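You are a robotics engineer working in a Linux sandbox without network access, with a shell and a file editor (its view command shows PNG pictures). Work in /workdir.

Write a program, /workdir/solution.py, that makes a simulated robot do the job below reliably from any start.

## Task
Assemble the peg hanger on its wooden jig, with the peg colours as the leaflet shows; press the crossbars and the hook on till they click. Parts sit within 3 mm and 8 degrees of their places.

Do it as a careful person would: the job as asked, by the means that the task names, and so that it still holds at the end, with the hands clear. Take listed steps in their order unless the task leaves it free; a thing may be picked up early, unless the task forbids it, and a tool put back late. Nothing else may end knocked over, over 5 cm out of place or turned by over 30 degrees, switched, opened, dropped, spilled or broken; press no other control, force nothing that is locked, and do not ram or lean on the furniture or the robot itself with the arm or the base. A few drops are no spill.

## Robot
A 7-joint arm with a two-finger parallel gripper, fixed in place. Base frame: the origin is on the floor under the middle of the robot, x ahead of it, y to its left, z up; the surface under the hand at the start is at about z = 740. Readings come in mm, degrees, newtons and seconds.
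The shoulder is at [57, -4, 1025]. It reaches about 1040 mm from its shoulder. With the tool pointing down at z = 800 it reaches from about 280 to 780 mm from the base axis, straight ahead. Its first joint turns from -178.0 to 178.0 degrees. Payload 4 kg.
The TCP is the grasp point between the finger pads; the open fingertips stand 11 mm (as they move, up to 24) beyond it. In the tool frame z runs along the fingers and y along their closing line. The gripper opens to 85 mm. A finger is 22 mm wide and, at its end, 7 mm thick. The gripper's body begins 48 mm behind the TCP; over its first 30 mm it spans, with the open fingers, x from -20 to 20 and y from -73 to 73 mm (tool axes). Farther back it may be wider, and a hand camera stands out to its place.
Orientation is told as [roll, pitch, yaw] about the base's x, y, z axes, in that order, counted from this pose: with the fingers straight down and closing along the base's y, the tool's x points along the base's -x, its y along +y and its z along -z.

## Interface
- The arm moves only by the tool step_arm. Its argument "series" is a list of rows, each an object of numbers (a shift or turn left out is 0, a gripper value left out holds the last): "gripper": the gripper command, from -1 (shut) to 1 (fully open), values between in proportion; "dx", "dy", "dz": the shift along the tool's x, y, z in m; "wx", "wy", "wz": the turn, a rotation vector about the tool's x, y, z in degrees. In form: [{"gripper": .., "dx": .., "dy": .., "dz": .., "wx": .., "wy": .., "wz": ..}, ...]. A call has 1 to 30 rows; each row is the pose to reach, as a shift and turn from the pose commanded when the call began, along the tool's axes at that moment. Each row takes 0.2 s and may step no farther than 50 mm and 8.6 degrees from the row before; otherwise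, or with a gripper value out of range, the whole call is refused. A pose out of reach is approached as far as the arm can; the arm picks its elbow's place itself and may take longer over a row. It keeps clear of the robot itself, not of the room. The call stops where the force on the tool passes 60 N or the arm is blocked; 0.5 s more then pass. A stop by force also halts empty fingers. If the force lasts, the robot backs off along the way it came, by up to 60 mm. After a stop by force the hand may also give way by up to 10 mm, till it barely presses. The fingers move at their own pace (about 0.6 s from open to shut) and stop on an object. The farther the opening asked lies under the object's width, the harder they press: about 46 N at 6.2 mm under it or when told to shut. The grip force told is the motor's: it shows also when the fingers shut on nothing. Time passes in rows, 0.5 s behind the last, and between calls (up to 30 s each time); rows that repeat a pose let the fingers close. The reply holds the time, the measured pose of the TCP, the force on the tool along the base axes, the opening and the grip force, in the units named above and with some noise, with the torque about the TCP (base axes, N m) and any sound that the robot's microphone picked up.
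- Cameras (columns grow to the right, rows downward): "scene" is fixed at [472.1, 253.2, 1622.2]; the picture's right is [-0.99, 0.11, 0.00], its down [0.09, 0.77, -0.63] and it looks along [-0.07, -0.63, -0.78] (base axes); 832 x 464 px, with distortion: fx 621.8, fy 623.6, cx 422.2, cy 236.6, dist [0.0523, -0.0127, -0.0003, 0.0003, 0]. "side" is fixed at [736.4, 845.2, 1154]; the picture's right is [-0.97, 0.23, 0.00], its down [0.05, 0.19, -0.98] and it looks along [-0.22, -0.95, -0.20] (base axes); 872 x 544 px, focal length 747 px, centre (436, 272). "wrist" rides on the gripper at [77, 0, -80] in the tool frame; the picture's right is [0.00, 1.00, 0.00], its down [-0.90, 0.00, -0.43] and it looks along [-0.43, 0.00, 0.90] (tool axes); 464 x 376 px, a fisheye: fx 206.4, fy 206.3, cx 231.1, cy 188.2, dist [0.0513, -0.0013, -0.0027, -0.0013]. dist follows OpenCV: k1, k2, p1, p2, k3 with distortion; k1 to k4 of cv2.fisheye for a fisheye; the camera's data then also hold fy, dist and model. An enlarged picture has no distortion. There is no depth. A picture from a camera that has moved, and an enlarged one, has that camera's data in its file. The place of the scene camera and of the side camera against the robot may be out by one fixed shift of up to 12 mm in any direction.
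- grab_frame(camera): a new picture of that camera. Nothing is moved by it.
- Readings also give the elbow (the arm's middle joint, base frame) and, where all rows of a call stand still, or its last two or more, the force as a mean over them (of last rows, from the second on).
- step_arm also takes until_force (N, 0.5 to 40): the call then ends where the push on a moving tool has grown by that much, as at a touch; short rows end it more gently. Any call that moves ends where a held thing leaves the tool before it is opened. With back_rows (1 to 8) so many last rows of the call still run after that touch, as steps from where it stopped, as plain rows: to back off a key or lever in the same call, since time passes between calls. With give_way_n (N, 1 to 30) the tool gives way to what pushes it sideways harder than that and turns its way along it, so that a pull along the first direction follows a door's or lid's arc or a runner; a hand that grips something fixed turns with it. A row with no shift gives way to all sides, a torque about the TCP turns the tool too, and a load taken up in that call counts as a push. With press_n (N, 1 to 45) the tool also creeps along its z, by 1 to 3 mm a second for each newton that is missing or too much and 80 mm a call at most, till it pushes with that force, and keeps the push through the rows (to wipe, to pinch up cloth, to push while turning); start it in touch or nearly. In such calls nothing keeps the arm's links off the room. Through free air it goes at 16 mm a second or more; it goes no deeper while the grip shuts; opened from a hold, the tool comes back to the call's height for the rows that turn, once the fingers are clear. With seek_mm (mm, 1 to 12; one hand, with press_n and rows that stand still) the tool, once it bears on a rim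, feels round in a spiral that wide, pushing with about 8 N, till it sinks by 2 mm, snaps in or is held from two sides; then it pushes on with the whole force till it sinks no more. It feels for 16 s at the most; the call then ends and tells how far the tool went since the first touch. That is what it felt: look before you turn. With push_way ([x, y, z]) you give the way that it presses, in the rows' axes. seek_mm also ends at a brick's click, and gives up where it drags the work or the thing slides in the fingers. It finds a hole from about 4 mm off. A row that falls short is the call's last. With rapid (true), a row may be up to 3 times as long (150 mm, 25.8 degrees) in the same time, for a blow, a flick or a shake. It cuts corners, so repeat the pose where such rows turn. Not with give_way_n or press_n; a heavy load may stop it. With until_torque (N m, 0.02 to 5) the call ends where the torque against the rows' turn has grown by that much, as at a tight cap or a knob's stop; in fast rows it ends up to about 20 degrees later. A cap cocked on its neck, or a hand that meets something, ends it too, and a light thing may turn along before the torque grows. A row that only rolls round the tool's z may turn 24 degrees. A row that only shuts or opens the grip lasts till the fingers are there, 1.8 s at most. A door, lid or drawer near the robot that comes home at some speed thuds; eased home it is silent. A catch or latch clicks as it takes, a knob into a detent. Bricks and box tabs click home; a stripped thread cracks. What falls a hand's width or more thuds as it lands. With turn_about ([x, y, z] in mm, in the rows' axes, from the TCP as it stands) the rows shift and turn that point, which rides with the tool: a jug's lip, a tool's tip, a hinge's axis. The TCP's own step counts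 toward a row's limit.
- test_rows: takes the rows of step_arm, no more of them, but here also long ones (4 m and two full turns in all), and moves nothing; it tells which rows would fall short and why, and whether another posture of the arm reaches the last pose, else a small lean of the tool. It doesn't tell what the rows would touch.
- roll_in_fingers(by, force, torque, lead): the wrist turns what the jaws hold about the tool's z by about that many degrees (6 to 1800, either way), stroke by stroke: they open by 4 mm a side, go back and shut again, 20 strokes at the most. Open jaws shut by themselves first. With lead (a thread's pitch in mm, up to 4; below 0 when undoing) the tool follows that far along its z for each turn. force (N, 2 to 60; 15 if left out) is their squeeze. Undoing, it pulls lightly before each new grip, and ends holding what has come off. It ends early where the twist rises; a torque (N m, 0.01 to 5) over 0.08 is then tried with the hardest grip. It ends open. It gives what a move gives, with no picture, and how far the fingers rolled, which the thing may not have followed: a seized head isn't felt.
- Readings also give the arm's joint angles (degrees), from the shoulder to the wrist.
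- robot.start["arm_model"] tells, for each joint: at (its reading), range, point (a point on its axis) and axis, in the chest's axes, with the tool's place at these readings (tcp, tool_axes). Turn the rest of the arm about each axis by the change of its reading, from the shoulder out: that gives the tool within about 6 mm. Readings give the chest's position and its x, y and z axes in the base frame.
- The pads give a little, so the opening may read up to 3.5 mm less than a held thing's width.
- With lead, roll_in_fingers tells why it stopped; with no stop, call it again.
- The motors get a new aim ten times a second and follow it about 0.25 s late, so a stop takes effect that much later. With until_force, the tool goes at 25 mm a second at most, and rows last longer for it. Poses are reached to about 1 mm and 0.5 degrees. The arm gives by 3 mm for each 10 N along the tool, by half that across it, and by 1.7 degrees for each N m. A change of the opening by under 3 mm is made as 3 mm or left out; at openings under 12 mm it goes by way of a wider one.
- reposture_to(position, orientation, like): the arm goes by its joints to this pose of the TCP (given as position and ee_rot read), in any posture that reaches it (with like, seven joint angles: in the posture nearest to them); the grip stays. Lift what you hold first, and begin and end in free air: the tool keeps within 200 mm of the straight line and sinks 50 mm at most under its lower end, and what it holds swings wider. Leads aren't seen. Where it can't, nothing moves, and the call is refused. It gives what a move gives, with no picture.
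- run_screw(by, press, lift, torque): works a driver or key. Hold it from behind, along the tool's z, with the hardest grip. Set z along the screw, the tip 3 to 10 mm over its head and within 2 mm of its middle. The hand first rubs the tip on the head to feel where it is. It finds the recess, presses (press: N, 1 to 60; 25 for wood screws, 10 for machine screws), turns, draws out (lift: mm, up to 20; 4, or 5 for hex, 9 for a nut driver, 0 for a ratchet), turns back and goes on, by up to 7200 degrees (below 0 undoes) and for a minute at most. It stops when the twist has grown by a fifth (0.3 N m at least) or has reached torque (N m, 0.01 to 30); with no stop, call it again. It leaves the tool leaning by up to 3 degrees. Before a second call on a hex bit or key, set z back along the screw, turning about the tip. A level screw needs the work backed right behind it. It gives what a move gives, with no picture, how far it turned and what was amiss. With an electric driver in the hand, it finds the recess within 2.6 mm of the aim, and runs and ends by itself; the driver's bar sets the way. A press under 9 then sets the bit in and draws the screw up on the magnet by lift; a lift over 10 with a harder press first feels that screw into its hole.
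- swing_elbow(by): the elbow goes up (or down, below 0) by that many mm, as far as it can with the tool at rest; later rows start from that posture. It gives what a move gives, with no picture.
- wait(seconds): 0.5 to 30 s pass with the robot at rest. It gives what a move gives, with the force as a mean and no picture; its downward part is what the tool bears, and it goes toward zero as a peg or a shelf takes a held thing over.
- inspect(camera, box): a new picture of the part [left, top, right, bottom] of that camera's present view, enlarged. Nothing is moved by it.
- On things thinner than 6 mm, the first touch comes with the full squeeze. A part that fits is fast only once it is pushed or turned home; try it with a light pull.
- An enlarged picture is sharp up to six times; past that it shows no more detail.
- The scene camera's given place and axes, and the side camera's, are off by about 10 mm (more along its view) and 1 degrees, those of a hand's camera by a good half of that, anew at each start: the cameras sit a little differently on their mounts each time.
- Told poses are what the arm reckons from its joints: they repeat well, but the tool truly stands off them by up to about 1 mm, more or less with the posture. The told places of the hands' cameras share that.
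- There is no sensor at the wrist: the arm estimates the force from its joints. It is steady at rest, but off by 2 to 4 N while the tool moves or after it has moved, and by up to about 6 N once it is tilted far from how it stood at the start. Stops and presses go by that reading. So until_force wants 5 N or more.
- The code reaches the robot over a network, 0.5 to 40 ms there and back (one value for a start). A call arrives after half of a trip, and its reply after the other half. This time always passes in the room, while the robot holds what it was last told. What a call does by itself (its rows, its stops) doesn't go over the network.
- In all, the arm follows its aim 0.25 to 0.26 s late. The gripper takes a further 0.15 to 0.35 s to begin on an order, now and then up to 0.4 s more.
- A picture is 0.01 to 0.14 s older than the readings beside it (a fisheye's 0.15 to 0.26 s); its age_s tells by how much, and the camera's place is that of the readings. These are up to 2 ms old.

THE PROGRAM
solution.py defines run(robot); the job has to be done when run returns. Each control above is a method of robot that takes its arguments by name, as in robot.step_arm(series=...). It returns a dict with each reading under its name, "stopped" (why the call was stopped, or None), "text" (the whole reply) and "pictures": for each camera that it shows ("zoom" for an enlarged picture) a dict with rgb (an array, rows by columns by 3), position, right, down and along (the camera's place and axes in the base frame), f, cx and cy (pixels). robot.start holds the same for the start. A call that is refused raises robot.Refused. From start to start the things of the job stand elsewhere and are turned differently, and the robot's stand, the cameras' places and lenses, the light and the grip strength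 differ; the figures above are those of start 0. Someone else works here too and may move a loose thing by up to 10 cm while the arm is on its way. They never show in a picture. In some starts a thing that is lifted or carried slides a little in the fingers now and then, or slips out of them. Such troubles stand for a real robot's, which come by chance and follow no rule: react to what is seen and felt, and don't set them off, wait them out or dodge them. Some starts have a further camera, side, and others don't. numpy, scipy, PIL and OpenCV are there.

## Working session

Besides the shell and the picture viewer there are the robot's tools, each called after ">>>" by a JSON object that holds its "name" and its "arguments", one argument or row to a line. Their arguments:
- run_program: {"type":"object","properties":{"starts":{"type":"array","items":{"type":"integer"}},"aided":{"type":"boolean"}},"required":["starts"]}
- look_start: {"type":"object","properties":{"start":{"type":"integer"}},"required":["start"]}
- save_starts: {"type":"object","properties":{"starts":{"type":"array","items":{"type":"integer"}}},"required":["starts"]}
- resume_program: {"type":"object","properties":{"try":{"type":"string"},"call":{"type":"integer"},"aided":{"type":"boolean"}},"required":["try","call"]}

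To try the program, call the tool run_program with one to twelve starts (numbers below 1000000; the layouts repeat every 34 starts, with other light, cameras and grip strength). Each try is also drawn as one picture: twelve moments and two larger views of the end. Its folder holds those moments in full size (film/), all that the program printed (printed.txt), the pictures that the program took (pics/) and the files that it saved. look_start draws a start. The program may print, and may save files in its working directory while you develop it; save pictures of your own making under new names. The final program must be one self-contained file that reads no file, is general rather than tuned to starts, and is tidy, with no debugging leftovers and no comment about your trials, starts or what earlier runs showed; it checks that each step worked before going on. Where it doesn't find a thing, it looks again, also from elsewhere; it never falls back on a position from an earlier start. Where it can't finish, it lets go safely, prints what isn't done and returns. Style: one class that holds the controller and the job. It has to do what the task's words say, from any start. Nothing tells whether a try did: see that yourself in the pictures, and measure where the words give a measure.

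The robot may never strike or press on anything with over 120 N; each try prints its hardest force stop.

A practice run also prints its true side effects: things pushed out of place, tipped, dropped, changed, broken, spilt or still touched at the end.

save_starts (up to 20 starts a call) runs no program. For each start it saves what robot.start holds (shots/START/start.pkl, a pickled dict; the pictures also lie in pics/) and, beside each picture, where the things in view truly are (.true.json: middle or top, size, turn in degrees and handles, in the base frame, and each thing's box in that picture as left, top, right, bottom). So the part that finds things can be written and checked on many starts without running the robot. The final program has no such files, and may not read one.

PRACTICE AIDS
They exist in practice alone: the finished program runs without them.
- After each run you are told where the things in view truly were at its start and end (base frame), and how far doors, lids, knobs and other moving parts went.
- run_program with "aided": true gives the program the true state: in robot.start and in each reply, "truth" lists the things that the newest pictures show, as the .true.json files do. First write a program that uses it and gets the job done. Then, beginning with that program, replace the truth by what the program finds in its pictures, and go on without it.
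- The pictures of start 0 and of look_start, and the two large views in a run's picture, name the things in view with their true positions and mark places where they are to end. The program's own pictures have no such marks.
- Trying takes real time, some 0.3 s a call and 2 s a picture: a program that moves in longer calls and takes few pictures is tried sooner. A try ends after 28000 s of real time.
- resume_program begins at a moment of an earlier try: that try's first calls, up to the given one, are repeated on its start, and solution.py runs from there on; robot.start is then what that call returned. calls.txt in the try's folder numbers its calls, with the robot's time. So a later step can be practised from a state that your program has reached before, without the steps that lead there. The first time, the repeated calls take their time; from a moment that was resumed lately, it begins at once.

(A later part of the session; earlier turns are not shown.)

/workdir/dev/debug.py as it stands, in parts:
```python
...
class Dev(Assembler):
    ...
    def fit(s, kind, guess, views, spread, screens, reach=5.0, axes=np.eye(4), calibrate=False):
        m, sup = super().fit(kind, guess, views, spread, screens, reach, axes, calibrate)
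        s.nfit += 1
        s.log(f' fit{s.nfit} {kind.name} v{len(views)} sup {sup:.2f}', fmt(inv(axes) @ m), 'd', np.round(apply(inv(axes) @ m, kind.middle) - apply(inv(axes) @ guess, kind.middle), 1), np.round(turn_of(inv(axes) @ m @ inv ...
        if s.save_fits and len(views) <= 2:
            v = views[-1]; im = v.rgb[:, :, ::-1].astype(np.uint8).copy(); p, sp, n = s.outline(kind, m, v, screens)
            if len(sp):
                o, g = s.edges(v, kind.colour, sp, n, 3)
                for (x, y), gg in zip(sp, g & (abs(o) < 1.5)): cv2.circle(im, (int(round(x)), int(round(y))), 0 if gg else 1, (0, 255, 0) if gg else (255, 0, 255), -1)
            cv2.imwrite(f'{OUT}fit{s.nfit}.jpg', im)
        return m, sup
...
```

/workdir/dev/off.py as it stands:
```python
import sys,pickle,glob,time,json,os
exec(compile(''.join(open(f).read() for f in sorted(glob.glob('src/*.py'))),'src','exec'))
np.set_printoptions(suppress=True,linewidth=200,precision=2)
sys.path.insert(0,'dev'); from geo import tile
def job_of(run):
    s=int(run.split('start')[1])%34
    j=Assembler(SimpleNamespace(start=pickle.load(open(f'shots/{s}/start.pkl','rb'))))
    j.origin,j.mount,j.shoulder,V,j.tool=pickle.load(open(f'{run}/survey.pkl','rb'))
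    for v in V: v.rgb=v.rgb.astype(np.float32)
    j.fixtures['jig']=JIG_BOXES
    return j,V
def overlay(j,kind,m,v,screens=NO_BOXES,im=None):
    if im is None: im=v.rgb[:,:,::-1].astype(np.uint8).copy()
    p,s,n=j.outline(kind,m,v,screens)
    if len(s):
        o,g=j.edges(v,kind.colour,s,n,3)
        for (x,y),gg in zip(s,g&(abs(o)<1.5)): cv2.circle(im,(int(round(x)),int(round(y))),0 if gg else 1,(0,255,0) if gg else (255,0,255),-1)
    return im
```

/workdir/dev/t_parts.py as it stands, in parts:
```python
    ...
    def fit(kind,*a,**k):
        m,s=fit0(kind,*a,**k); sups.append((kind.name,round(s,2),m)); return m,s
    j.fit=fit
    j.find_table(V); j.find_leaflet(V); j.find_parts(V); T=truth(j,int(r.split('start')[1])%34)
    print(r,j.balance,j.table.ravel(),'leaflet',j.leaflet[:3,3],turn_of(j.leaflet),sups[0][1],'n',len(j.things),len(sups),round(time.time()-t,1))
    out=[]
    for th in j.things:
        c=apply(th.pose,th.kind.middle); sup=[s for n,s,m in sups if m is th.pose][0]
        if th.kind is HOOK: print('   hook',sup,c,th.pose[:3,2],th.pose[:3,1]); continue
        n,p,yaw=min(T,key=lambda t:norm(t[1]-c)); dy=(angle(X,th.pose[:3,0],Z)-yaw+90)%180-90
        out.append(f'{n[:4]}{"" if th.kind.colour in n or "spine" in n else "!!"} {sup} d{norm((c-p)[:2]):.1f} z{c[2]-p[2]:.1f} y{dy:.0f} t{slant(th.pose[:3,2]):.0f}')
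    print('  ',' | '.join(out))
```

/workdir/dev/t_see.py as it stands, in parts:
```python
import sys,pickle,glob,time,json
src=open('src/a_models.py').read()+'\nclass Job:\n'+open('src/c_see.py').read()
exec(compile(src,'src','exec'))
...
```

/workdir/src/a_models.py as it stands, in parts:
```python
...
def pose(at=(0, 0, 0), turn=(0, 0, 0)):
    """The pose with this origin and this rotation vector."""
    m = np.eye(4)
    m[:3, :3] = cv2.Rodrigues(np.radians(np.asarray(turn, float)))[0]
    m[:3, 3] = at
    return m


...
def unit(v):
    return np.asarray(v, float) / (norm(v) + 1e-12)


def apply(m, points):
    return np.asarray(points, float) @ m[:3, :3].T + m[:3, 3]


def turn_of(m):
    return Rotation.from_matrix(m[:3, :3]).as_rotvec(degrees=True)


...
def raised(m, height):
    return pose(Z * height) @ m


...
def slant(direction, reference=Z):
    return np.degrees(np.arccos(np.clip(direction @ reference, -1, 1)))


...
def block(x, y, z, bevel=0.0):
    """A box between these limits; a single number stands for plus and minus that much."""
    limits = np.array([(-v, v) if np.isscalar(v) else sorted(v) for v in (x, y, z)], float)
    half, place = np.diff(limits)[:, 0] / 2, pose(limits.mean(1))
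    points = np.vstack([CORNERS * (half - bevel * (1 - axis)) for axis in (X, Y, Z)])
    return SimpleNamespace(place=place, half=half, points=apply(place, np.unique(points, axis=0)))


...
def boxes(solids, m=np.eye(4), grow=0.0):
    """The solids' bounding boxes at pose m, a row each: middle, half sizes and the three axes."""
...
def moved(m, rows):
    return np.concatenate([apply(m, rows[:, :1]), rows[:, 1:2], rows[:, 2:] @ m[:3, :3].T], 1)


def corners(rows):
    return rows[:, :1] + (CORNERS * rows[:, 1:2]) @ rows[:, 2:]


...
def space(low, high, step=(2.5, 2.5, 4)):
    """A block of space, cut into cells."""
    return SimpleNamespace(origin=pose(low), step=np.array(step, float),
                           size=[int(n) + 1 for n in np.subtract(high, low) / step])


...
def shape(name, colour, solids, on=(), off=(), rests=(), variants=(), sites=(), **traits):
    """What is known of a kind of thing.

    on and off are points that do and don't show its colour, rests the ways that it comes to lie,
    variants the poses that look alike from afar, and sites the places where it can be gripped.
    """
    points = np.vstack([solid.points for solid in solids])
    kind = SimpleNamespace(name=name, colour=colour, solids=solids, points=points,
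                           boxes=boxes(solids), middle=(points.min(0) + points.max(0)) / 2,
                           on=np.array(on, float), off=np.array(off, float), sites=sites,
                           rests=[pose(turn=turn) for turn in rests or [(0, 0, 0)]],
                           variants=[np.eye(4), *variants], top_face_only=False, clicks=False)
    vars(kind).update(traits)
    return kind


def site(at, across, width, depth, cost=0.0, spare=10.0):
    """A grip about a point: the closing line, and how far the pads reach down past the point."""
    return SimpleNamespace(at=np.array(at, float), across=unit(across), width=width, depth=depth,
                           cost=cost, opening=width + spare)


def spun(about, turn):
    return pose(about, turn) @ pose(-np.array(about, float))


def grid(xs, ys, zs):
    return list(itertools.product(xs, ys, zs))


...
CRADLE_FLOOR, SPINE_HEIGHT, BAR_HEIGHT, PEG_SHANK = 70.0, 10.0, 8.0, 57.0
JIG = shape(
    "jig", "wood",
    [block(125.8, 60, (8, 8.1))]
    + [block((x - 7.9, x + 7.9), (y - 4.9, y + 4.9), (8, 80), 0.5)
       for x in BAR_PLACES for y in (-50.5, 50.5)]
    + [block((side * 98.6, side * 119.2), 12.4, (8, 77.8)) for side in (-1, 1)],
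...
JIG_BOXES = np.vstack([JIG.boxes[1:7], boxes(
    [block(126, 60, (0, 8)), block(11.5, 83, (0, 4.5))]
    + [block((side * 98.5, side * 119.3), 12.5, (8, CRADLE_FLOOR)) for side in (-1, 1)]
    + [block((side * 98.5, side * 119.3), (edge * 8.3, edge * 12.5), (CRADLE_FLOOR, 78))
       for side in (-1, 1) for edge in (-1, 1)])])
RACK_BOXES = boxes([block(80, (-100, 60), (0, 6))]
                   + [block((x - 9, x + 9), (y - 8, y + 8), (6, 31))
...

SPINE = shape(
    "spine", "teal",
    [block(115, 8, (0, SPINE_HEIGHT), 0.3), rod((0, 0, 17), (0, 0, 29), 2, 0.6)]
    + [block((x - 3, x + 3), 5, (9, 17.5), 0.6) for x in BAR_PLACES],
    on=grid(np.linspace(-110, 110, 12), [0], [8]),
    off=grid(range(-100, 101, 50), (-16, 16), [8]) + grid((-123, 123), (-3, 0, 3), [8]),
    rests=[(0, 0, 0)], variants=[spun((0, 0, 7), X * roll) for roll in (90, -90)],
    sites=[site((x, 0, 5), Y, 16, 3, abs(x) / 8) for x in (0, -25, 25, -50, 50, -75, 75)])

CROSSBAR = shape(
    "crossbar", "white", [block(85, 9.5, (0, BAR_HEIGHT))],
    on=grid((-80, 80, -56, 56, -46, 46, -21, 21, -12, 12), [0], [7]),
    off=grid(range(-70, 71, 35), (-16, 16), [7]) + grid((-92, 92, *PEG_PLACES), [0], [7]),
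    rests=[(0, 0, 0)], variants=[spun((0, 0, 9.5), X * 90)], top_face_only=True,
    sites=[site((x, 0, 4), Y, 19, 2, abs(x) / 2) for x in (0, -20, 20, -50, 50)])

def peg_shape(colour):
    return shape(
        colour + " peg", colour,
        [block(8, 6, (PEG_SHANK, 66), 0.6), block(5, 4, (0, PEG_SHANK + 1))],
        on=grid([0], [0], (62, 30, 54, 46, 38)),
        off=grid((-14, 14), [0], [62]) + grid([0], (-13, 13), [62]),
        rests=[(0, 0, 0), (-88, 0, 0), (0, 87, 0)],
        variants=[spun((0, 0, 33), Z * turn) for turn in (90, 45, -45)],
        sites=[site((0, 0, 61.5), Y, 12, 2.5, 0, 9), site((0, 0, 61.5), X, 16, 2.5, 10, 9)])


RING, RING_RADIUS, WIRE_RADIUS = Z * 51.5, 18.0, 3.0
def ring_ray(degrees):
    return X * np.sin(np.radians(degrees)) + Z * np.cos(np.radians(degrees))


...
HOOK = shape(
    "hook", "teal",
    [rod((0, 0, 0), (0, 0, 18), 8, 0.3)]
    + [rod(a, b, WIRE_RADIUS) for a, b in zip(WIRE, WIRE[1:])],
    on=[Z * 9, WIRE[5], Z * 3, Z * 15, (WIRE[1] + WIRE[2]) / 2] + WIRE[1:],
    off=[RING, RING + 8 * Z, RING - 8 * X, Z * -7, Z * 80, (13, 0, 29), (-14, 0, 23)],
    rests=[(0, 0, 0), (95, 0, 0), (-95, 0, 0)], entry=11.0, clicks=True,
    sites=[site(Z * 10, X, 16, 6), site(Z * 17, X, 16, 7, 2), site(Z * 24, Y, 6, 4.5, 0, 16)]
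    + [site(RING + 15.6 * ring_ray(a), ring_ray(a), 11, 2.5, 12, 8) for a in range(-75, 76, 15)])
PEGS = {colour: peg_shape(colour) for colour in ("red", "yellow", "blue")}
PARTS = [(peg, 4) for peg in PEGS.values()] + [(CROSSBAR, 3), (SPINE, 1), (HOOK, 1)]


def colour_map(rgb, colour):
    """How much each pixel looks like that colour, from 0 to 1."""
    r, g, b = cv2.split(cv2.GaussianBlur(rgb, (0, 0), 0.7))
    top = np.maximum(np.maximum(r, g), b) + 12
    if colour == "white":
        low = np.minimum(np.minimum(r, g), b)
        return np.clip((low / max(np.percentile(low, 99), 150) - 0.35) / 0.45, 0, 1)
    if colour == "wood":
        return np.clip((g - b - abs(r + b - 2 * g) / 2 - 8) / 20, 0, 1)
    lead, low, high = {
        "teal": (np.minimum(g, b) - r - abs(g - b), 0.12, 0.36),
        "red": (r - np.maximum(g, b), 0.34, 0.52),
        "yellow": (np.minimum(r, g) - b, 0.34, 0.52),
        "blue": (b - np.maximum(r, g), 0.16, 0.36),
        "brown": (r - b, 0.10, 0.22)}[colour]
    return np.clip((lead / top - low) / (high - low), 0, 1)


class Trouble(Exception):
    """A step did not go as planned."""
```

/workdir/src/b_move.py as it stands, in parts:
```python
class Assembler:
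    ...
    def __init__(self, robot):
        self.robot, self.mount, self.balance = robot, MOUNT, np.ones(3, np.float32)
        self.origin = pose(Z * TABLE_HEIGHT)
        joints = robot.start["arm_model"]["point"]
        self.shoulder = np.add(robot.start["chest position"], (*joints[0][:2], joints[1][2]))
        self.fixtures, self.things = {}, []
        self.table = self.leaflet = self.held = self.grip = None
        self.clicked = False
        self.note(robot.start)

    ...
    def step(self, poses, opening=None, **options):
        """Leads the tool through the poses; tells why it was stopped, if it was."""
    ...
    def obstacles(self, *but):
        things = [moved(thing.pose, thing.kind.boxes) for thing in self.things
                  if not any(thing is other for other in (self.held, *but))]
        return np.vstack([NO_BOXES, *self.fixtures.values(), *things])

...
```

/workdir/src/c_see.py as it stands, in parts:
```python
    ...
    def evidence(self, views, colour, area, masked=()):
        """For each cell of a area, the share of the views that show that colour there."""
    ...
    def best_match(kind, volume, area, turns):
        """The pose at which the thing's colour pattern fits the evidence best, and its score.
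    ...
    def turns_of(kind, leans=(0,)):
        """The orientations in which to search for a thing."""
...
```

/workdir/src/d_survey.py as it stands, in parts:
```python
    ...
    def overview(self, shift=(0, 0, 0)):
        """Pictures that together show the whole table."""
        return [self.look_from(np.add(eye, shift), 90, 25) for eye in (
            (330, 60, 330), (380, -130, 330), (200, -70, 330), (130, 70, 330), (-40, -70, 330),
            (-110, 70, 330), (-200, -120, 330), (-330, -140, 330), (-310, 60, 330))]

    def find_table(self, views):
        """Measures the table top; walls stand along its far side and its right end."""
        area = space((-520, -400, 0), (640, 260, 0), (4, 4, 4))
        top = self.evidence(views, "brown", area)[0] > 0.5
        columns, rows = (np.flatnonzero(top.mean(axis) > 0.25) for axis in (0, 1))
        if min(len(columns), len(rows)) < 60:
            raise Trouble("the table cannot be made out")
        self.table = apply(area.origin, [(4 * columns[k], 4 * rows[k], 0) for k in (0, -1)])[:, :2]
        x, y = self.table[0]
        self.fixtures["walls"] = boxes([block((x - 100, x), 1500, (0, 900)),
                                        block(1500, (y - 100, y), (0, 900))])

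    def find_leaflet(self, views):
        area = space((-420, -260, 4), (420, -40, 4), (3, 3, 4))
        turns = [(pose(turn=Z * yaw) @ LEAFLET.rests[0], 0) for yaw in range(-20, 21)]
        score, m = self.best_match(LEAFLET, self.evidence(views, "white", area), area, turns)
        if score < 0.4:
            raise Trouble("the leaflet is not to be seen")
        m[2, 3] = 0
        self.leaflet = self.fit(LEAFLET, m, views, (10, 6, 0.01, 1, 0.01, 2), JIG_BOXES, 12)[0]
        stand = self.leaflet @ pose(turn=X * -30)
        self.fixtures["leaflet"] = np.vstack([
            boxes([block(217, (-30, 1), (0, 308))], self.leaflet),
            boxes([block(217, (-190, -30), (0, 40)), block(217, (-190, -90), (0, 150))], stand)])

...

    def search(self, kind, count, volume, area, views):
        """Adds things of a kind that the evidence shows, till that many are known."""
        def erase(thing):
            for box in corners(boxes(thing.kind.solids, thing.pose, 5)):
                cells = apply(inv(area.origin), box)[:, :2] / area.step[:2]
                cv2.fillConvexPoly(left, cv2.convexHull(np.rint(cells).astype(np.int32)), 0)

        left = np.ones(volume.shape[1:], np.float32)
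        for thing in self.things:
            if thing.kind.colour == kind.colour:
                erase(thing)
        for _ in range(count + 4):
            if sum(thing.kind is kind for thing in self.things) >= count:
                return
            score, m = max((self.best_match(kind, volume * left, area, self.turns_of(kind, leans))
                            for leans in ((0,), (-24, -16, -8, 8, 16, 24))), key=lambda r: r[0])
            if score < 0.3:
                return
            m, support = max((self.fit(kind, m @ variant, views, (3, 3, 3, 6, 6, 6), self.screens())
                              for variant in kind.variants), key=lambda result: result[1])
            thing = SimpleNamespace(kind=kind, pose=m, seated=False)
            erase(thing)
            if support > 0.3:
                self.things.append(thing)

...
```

View /workdir/v/a.png

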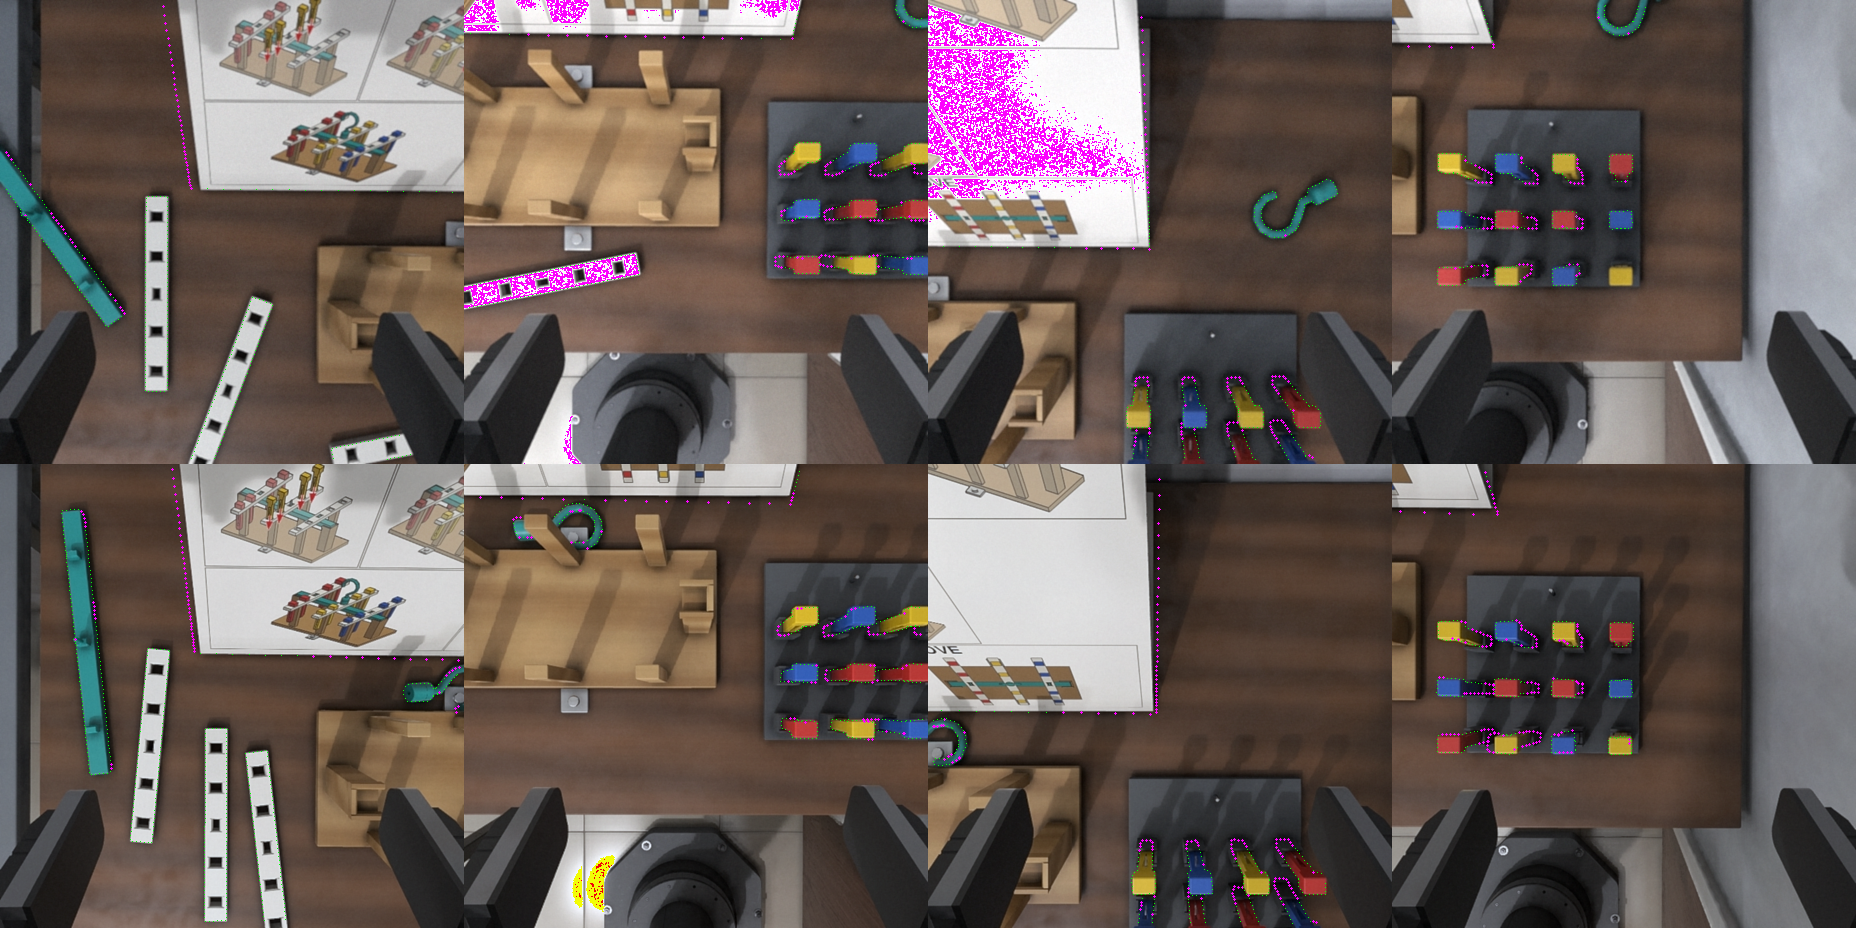

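```bash
cd /workdir; python - <<'E'
s=open('src/a_models.py').read()
a=s.index('RACK_BOXES ='); b=s.index('SPINE = shape')
s=s[:a]+'''
SOCKETS = grid((-60, -20, 20, 60), (-40, 0, 40), [6])
RACK = shape(
    "rack", "pegs", [block((x - 8, x + 8), (y - 6, y + 6), (63, 72), 0.6) for x, y, _ in SOCKETS],
    on=[(x, y, 70) for x, y, _ in SOCKETS], off=grid((-40, 0, 40), (-20, 20), [70]))
RACK_BOXES = boxes([block(80, (-100, 60), (0, 6))]
                   + [block((x - 9, x + 9), (y - 8, y + 8), (6, 31)) for x, y, _ in SOCKETS])

LEAFLET = shape(
    "leaflet", "white", [block(210, (-0.1, 0), (0, 305))],
    on=grid(np.linspace(-205, 205, 15), [0], [4.6]),
    off=grid(range(-200, 201, 50), [7], [0.6]) + grid((-216, -221, 216, 221), [0], [4.6]),
    rests=[(30, 0, 0)], middle=np.zeros(3))
PANEL_MIDDLE, PANEL_SCALE = np.array([-101, 0, 45]), 0.41

'''+s[b:]
s=s.replace('''    rests=[(0, 0, 0)], variants=[spun((0, 0, 7), X * roll) for roll in (90, -90)],
''','''    rests=[(0, 0, 0), (90, 0, 0), (-90, 0, 0)], entry=8.0,
    variants=[spun((0, 0, 7), X * roll) for roll in (90, -90)],
''')
s=s.replace('''    rests=[(0, 0, 0)], variants=[spun((0, 0, 9.5), X * 90)], top_face_only=True,
''','''    rests=[(0, 0, 0)], top_face_only=True, entry=19.0, clicks=True,
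''')
s=s.replace('''        rests=[(0, 0, 0), (-88, 0, 0), (0, 87, 0)],
''','''        rests=[(0, 0, 0), (-88, 0, 0), (0, 87, 0)], entry=PEG_SHANK,
''')
s=s.replace('''    r, g, b = cv2.split(cv2.GaussianBlur''','''    if colour == "pegs":
        return np.max([colour_map(rgb, name) for name in PEGS], axis=0)
    r, g, b = cv2.split(cv2.GaussianBlur''')
s=s.replace('''def spun(about, turn):''','''def rested(kind, m, floor):
    """The pose nearest to m in which the thing lies on a floor of that height."""
    ups = [m[:3, :3] @ turn[:3, :3] @ rest[2, :3] for rest in kind.rests for turn in kind.likes]
    up = min(ups, key=slant)
    m = spun(apply(m, kind.middle), unit(np.cross(up, Z)) * slant(up)) @ m
    return raised(m, floor - apply(m, kind.points)[:, 2].min())


def spun(about, turn):''')
s=s.replace('''variants=[np.eye(4), *variants], top_face_only=False, clicks=False)''','''variants=[np.eye(4), *variants], likes=[np.eye(4), pose(turn=Z * 180)],
                           top_face_only=False, clicks=False)''')
s=s.replace('rests=[(0, 0, 0), (95, 0, 0), (-95, 0, 0)], entry=11.0, clicks=True,','rests=[(0, 0, 0), (95, 0, 0), (-95, 0, 0)], likes=[np.eye(4)], entry=11.0, clicks=True,')
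s=s.replace('''    + [site(RING + 15.6 * ring_ray(a), ring_ray(a), 11, 2.5, 12, 8) for a in range(-75, 76, 15)])''','''    + [site(RING + 15.6 * ring_ray(a), ring_ray(a), 11, depth, 15 - depth, 8)
       for a in range(-75, 76, 15) for depth in (2.4, 5)])''')
open('src/a_models.py','w').write(s)

s=open('src/d_survey.py').read()
s=s.replace('top.mean(axis) > 0.25','top.mean(axis) > 0.16')
s=s.replace('(10, 6, 0.01, 1, 0.01, 2), JIG_BOXES','(10, 6, 0.01, 1, 0.01, 2), JIG_BOXES').replace('block(217,','block(212,')
a=s.index('    def search(self')
s=s[:a]+'''    def find_rack(self, views):
        area = space((*self.table[0], 70), (*self.table[1], 70))
        volume = self.evidence(views, "pegs", area, self.fixtures["leaflet"])
        turns = [(pose(turn=Z * yaw), 0) for yaw in range(-90, 90, 2)]
        score, m = self.best_match(RACK, volume, area, turns)
        if score < 0.5:
            raise Trouble("the rack is not to be seen")
        self.rack = self.fit(RACK, m, views, RESTING, JIG_BOXES)[0]
        self.fixtures["rack"] = moved(self.rack, RACK_BOXES)

    def missing(self, kind):
        return PARTS[kind.name][1] - sum(thing.kind is kind for thing in self.things)

    def floor_under(self, point):
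        plates = [(JIG_BOXES[6], 8), (self.fixtures["rack"][0], 6)]
        return max([0] + [height for box, height in plates
                          if (abs(box[2:4] @ (point - box[0])) < box[1, :2]).all()])

    def identify(self, kind, guess, views):
        """Measures a thing from a rough pose; gives it with the support that the views lend it."""
        screens = self.obstacles()
        m, support = max((self.fit(kind, guess @ variant, views, LOOSE, screens)
                          for variant in kind.variants), key=lambda result: result[1])
        flat = rested(kind, m, self.floor_under(apply(m, kind.middle)))
        if norm(apply(flat, kind.points) - apply(m, kind.points), axis=1).max() < 5:
            flat, flat_support = self.fit(kind, flat, views, RESTING, screens, 3)
            if flat_support > 0.7 * support:
                return Thing(kind, flat, RESTING), support
        return Thing(kind, m, LOOSE), support

    def search(self, kind, volume, area, views):
        """Adds the things of a kind that the evidence shows."""
        def erase(thing):
            for box in corners(boxes(thing.kind.solids, thing.pose, 5)):
                cells = apply(inv(area.origin), box)[:, :2] / area.step[:2]
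                cv2.fillConvexPoly(left, cv2.convexHull(np.rint(cells).astype(np.int32)), 0)

        left = np.ones(volume.shape[1:], np.float32)
        for thing in self.things:
            if thing.kind.colour == kind.colour:
                erase(thing)
        for _ in range(self.missing(kind) + 4):
            for leans in ((0,), (0, -8, 8, -16, 16, -26, 26, -40, 40, -60, 60)):
                score, m = self.best_match(kind, volume * left, area, self.turns_of(kind, leans))
                if score > 0.75:
                    break
            if score < 0.3:
                return
            thing, support = self.identify(kind, m, views)
            erase(thing)
            if support > 0.35:
                self.things.append(thing)
            if not self.missing(kind):
                return

    def find_parts(self, views):
        """Finds all parts that are neither seated nor in the hand."""
        self.things = [thing for thing in self.things if thing.seated or thing is self.held]
        for socket in SOCKETS:
            m = self.rack @ pose(socket)
            head = space(apply(m, (-3, -3, 64)), apply(m, (-3, -3, 64)) + (6, 6, 0))
            share, peg = max(((self.evidence(views, colour, head).mean(), peg)
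                              for colour, peg in PEGS.items()), key=lambda result: result[0])
            if share > 0.55 and self.missing(peg):
                self.things.append(Thing(peg, m, RESTING))
        area = space((*self.table[0], 3), (*self.table[1] + (170, 50), 111))
        tall = [*self.fixtures["leaflet"], *JIG.boxes[1:]]
        for kind, _ in PARTS.values():
            if self.missing(kind):
                self.search(kind, self.evidence(views, kind.colour, area, tall), area, views)

    def survey(self):
        """Looks over the whole table, from other places too if something is not found."""
        for shift in ((0, 0, 0), (45, 35, -30), (-50, -30, -15)):
            views = self.overview(shift)
            try:
                if self.rack is None:
                    self.find_table(views)
                self.find_leaflet(views)
                if self.rack is None:
                    self.find_rack(views)
            except Trouble as trouble:
                print(trouble)
                continue
            self.find_parts(views)
            if not any(self.missing(kind) for kind, _ in PARTS.values()):
                return
        if self.rack is None:
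            raise Trouble("the workplace cannot be made out")
'''
open('src/d_survey.py','w').write(s)
s=open('src/a_models.py').read()
s=s.replace('''PARTS = [(peg, 4) for peg in PEGS.values()] + [(CROSSBAR, 3), (SPINE, 1), (HOOK, 1)]
''','''PARTS = {kind.name: (kind, count) for kind, count
         in [(CROSSBAR, 3), (SPINE, 1), (HOOK, 1)] + [(peg, 4) for peg in PEGS.values()]}

# How far a pose may be off, in shifts and turns, for a thing that lies flat and for any other.
RESTING, LOOSE = (4, 4, 0.05, 0.1, 0.1, 5), (3, 3, 2, 5, 5, 5)


def Thing(kind, m, spread):
    return SimpleNamespace(kind=kind, pose=m, spread=spread, seated=False)
''')
open('src/a_models.py','w').write(s)
s=open('src/b_move.py').read()
s=s.replace('self.table = self.leaflet = self.held','self.table = self.leaflet = self.rack = self.held')
open('src/b_move.py','w').write(s)
s=open('dev/t_parts.py').read()
s=s.replace('j.find_parts(V);','j.find_rack(V); j.find_parts(V);').replace("c=apply(th.pose,th.kind.middle); sup=[s for n,s,m in sups if m is th.pose][0]","c=apply(th.pose,th.kind.middle); sup=([s for n,s,m in sups if m is th.pose]+[''])[0]")
s=s.replace("sups[0][1],'n'","sups[0][1],'rack',j.rack[:3,3],turn_of(j.rack)[2].round(1),sups[1][1],'n'").replace("print('   hook',sup,","print('   hook',sup,th.spread is RESTING,").replace("        out.append(f'","        if 'peg' in n and norm(c-p)<2 and th.kind.colour in n: continue\n        out.append(f'")
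open('dev/t_parts.py','w').write(s)
E
sed -i 's/v.rgb\[:,:,::-1\].astype(np.uint8)/v.rgb[:,:,::-1].clip(0,255).astype(np.uint8)/' dev/off.py; sed -i 's/v.rgb\[:, :, ::-1\].astype(np.uint8)/v.rgb[:, :, ::-1].clip(0, 255).astype(np.uint8)/' dev/debug.py; python dev/t_parts.py 'runs/01[12]*'
```

```text
runs/011_start3 [0.93 0.97 1.11] [-412. -308.  372.  172.] leaflet [-29.47 -82.68   0.  ] [29.56  1.07  3.94] 0.81 rack [-244.95   50.81   -0.03] -0.0 0.8 n 17 14 4.5
   hook 0.89 True [-143.29   14.1     6.36] [-0.25 -0.96 -0.09] [ 0.02  0.08 -1.  ]
   whit 1.0 d1.2 z0.5 y-90 t0 | whit 1.0 d1.0 z0.5 y90 t0 | whit 1.0 d0.4 z0.5 y90 t0 | hang 0.89 d1.2 z1.0 y-0 t0
runs/012_start0 [0.99 1.01 1.  ] [-412. -308.  372.  172.] leaflet [  20.35 -109.44    0.  ] [28.77 -0.08 -0.29] 0.71 rack [-244.74   49.95    0.  ] 0.1 0.83 n 17 14 4.8
   hook 0.97 True [-316.89 -145.05    6.38] [ 0.89  0.46 -0.09] [-0.08 -0.04 -1.  ]
   whit 1.0 d1.2 z0.7 y-90 t0 | whit 1.0 d1.3 z0.6 y-90 t0 | whit 1.0 d0.5 z0.6 y90 t0 | hang 0.92 d1.4 z1.1 y-0 t0
runs/012_start16 [1.01 0.98 1.01] [-412. -308.  372.  172.] leaflet [  62.25 -113.2     0.  ] [29.12 -0.46 -1.67] 0.67 rack [-244.86   51.53    0.  ] -0.3 0.72 n 17 14 5.4
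   hook 0.88 True [-354.38  -26.36    6.37] [-0.53  0.84 -0.09] [ 0.05 -0.07 -1.  ]
   whit 0.99 d0.9 z-0.2 y90 t0 | whit 0.98 d0.7 z-0.2 y-90 t0 | whit 0.89 d0.6 z-0.2 y-89 t0 | hang 0.89 d0.6 z0.3 y1 t0
runs/012_start25 [0.95 0.98 1.08] [-412. -308.  372.  172.] leaflet [ -41.33 -103.09    0.  ] [29.3   0.07  0.24] 0.84 rack [-244.8    49.61   -0.02] 0.1 0.84 n 17 14 5.0
   hook 0.75 True [-209.49  157.88    6.37] [-0.69  0.72 -0.09] [ 0.06 -0.06 -1.  ]
   whit 1.0 d0.4 z-0.6 y-90 t0 | whit 1.0 d1.1 z-0.6 y-90 t0 | whit 0.99 d1.1 z-0.7 y-90 t0 | hang 0.99 d1.2 z-0.2 y-0 t0
runs/012_start27 [0.95 1.01 1.04] [-416. -308.  372.  172.] leaflet [  20.07 -110.46    0.  ] [27.94 -0.18 -0.61] 0.61 rack [-245.71   51.84    0.  ] -0.3 0.74 n 17 14 4.8
   hook 0.74 True [  9.95 -80.12   6.37] [-0.99 -0.06 -0.09] [ 0.09  0.   -1.  ]
   blue  d2.1 z0.0 y0 t0 | red   d2.2 z-0.0 y0 t0 | blue  d2.3 z0.0 y0 t0 | yell  d2.1 z-0.0 y0 t0 | red   d2.1 z-0.0 y0 t0 | whit 1.0 d1.3 z-0.0 y-89 t0 | whit 0.98 d2.3 z-0.0 y-89 t0 | whit 1.0 d2.0 z-0.0 y-90 t0 | hang 0.96 d1.2 z0.5 y1 t0
```

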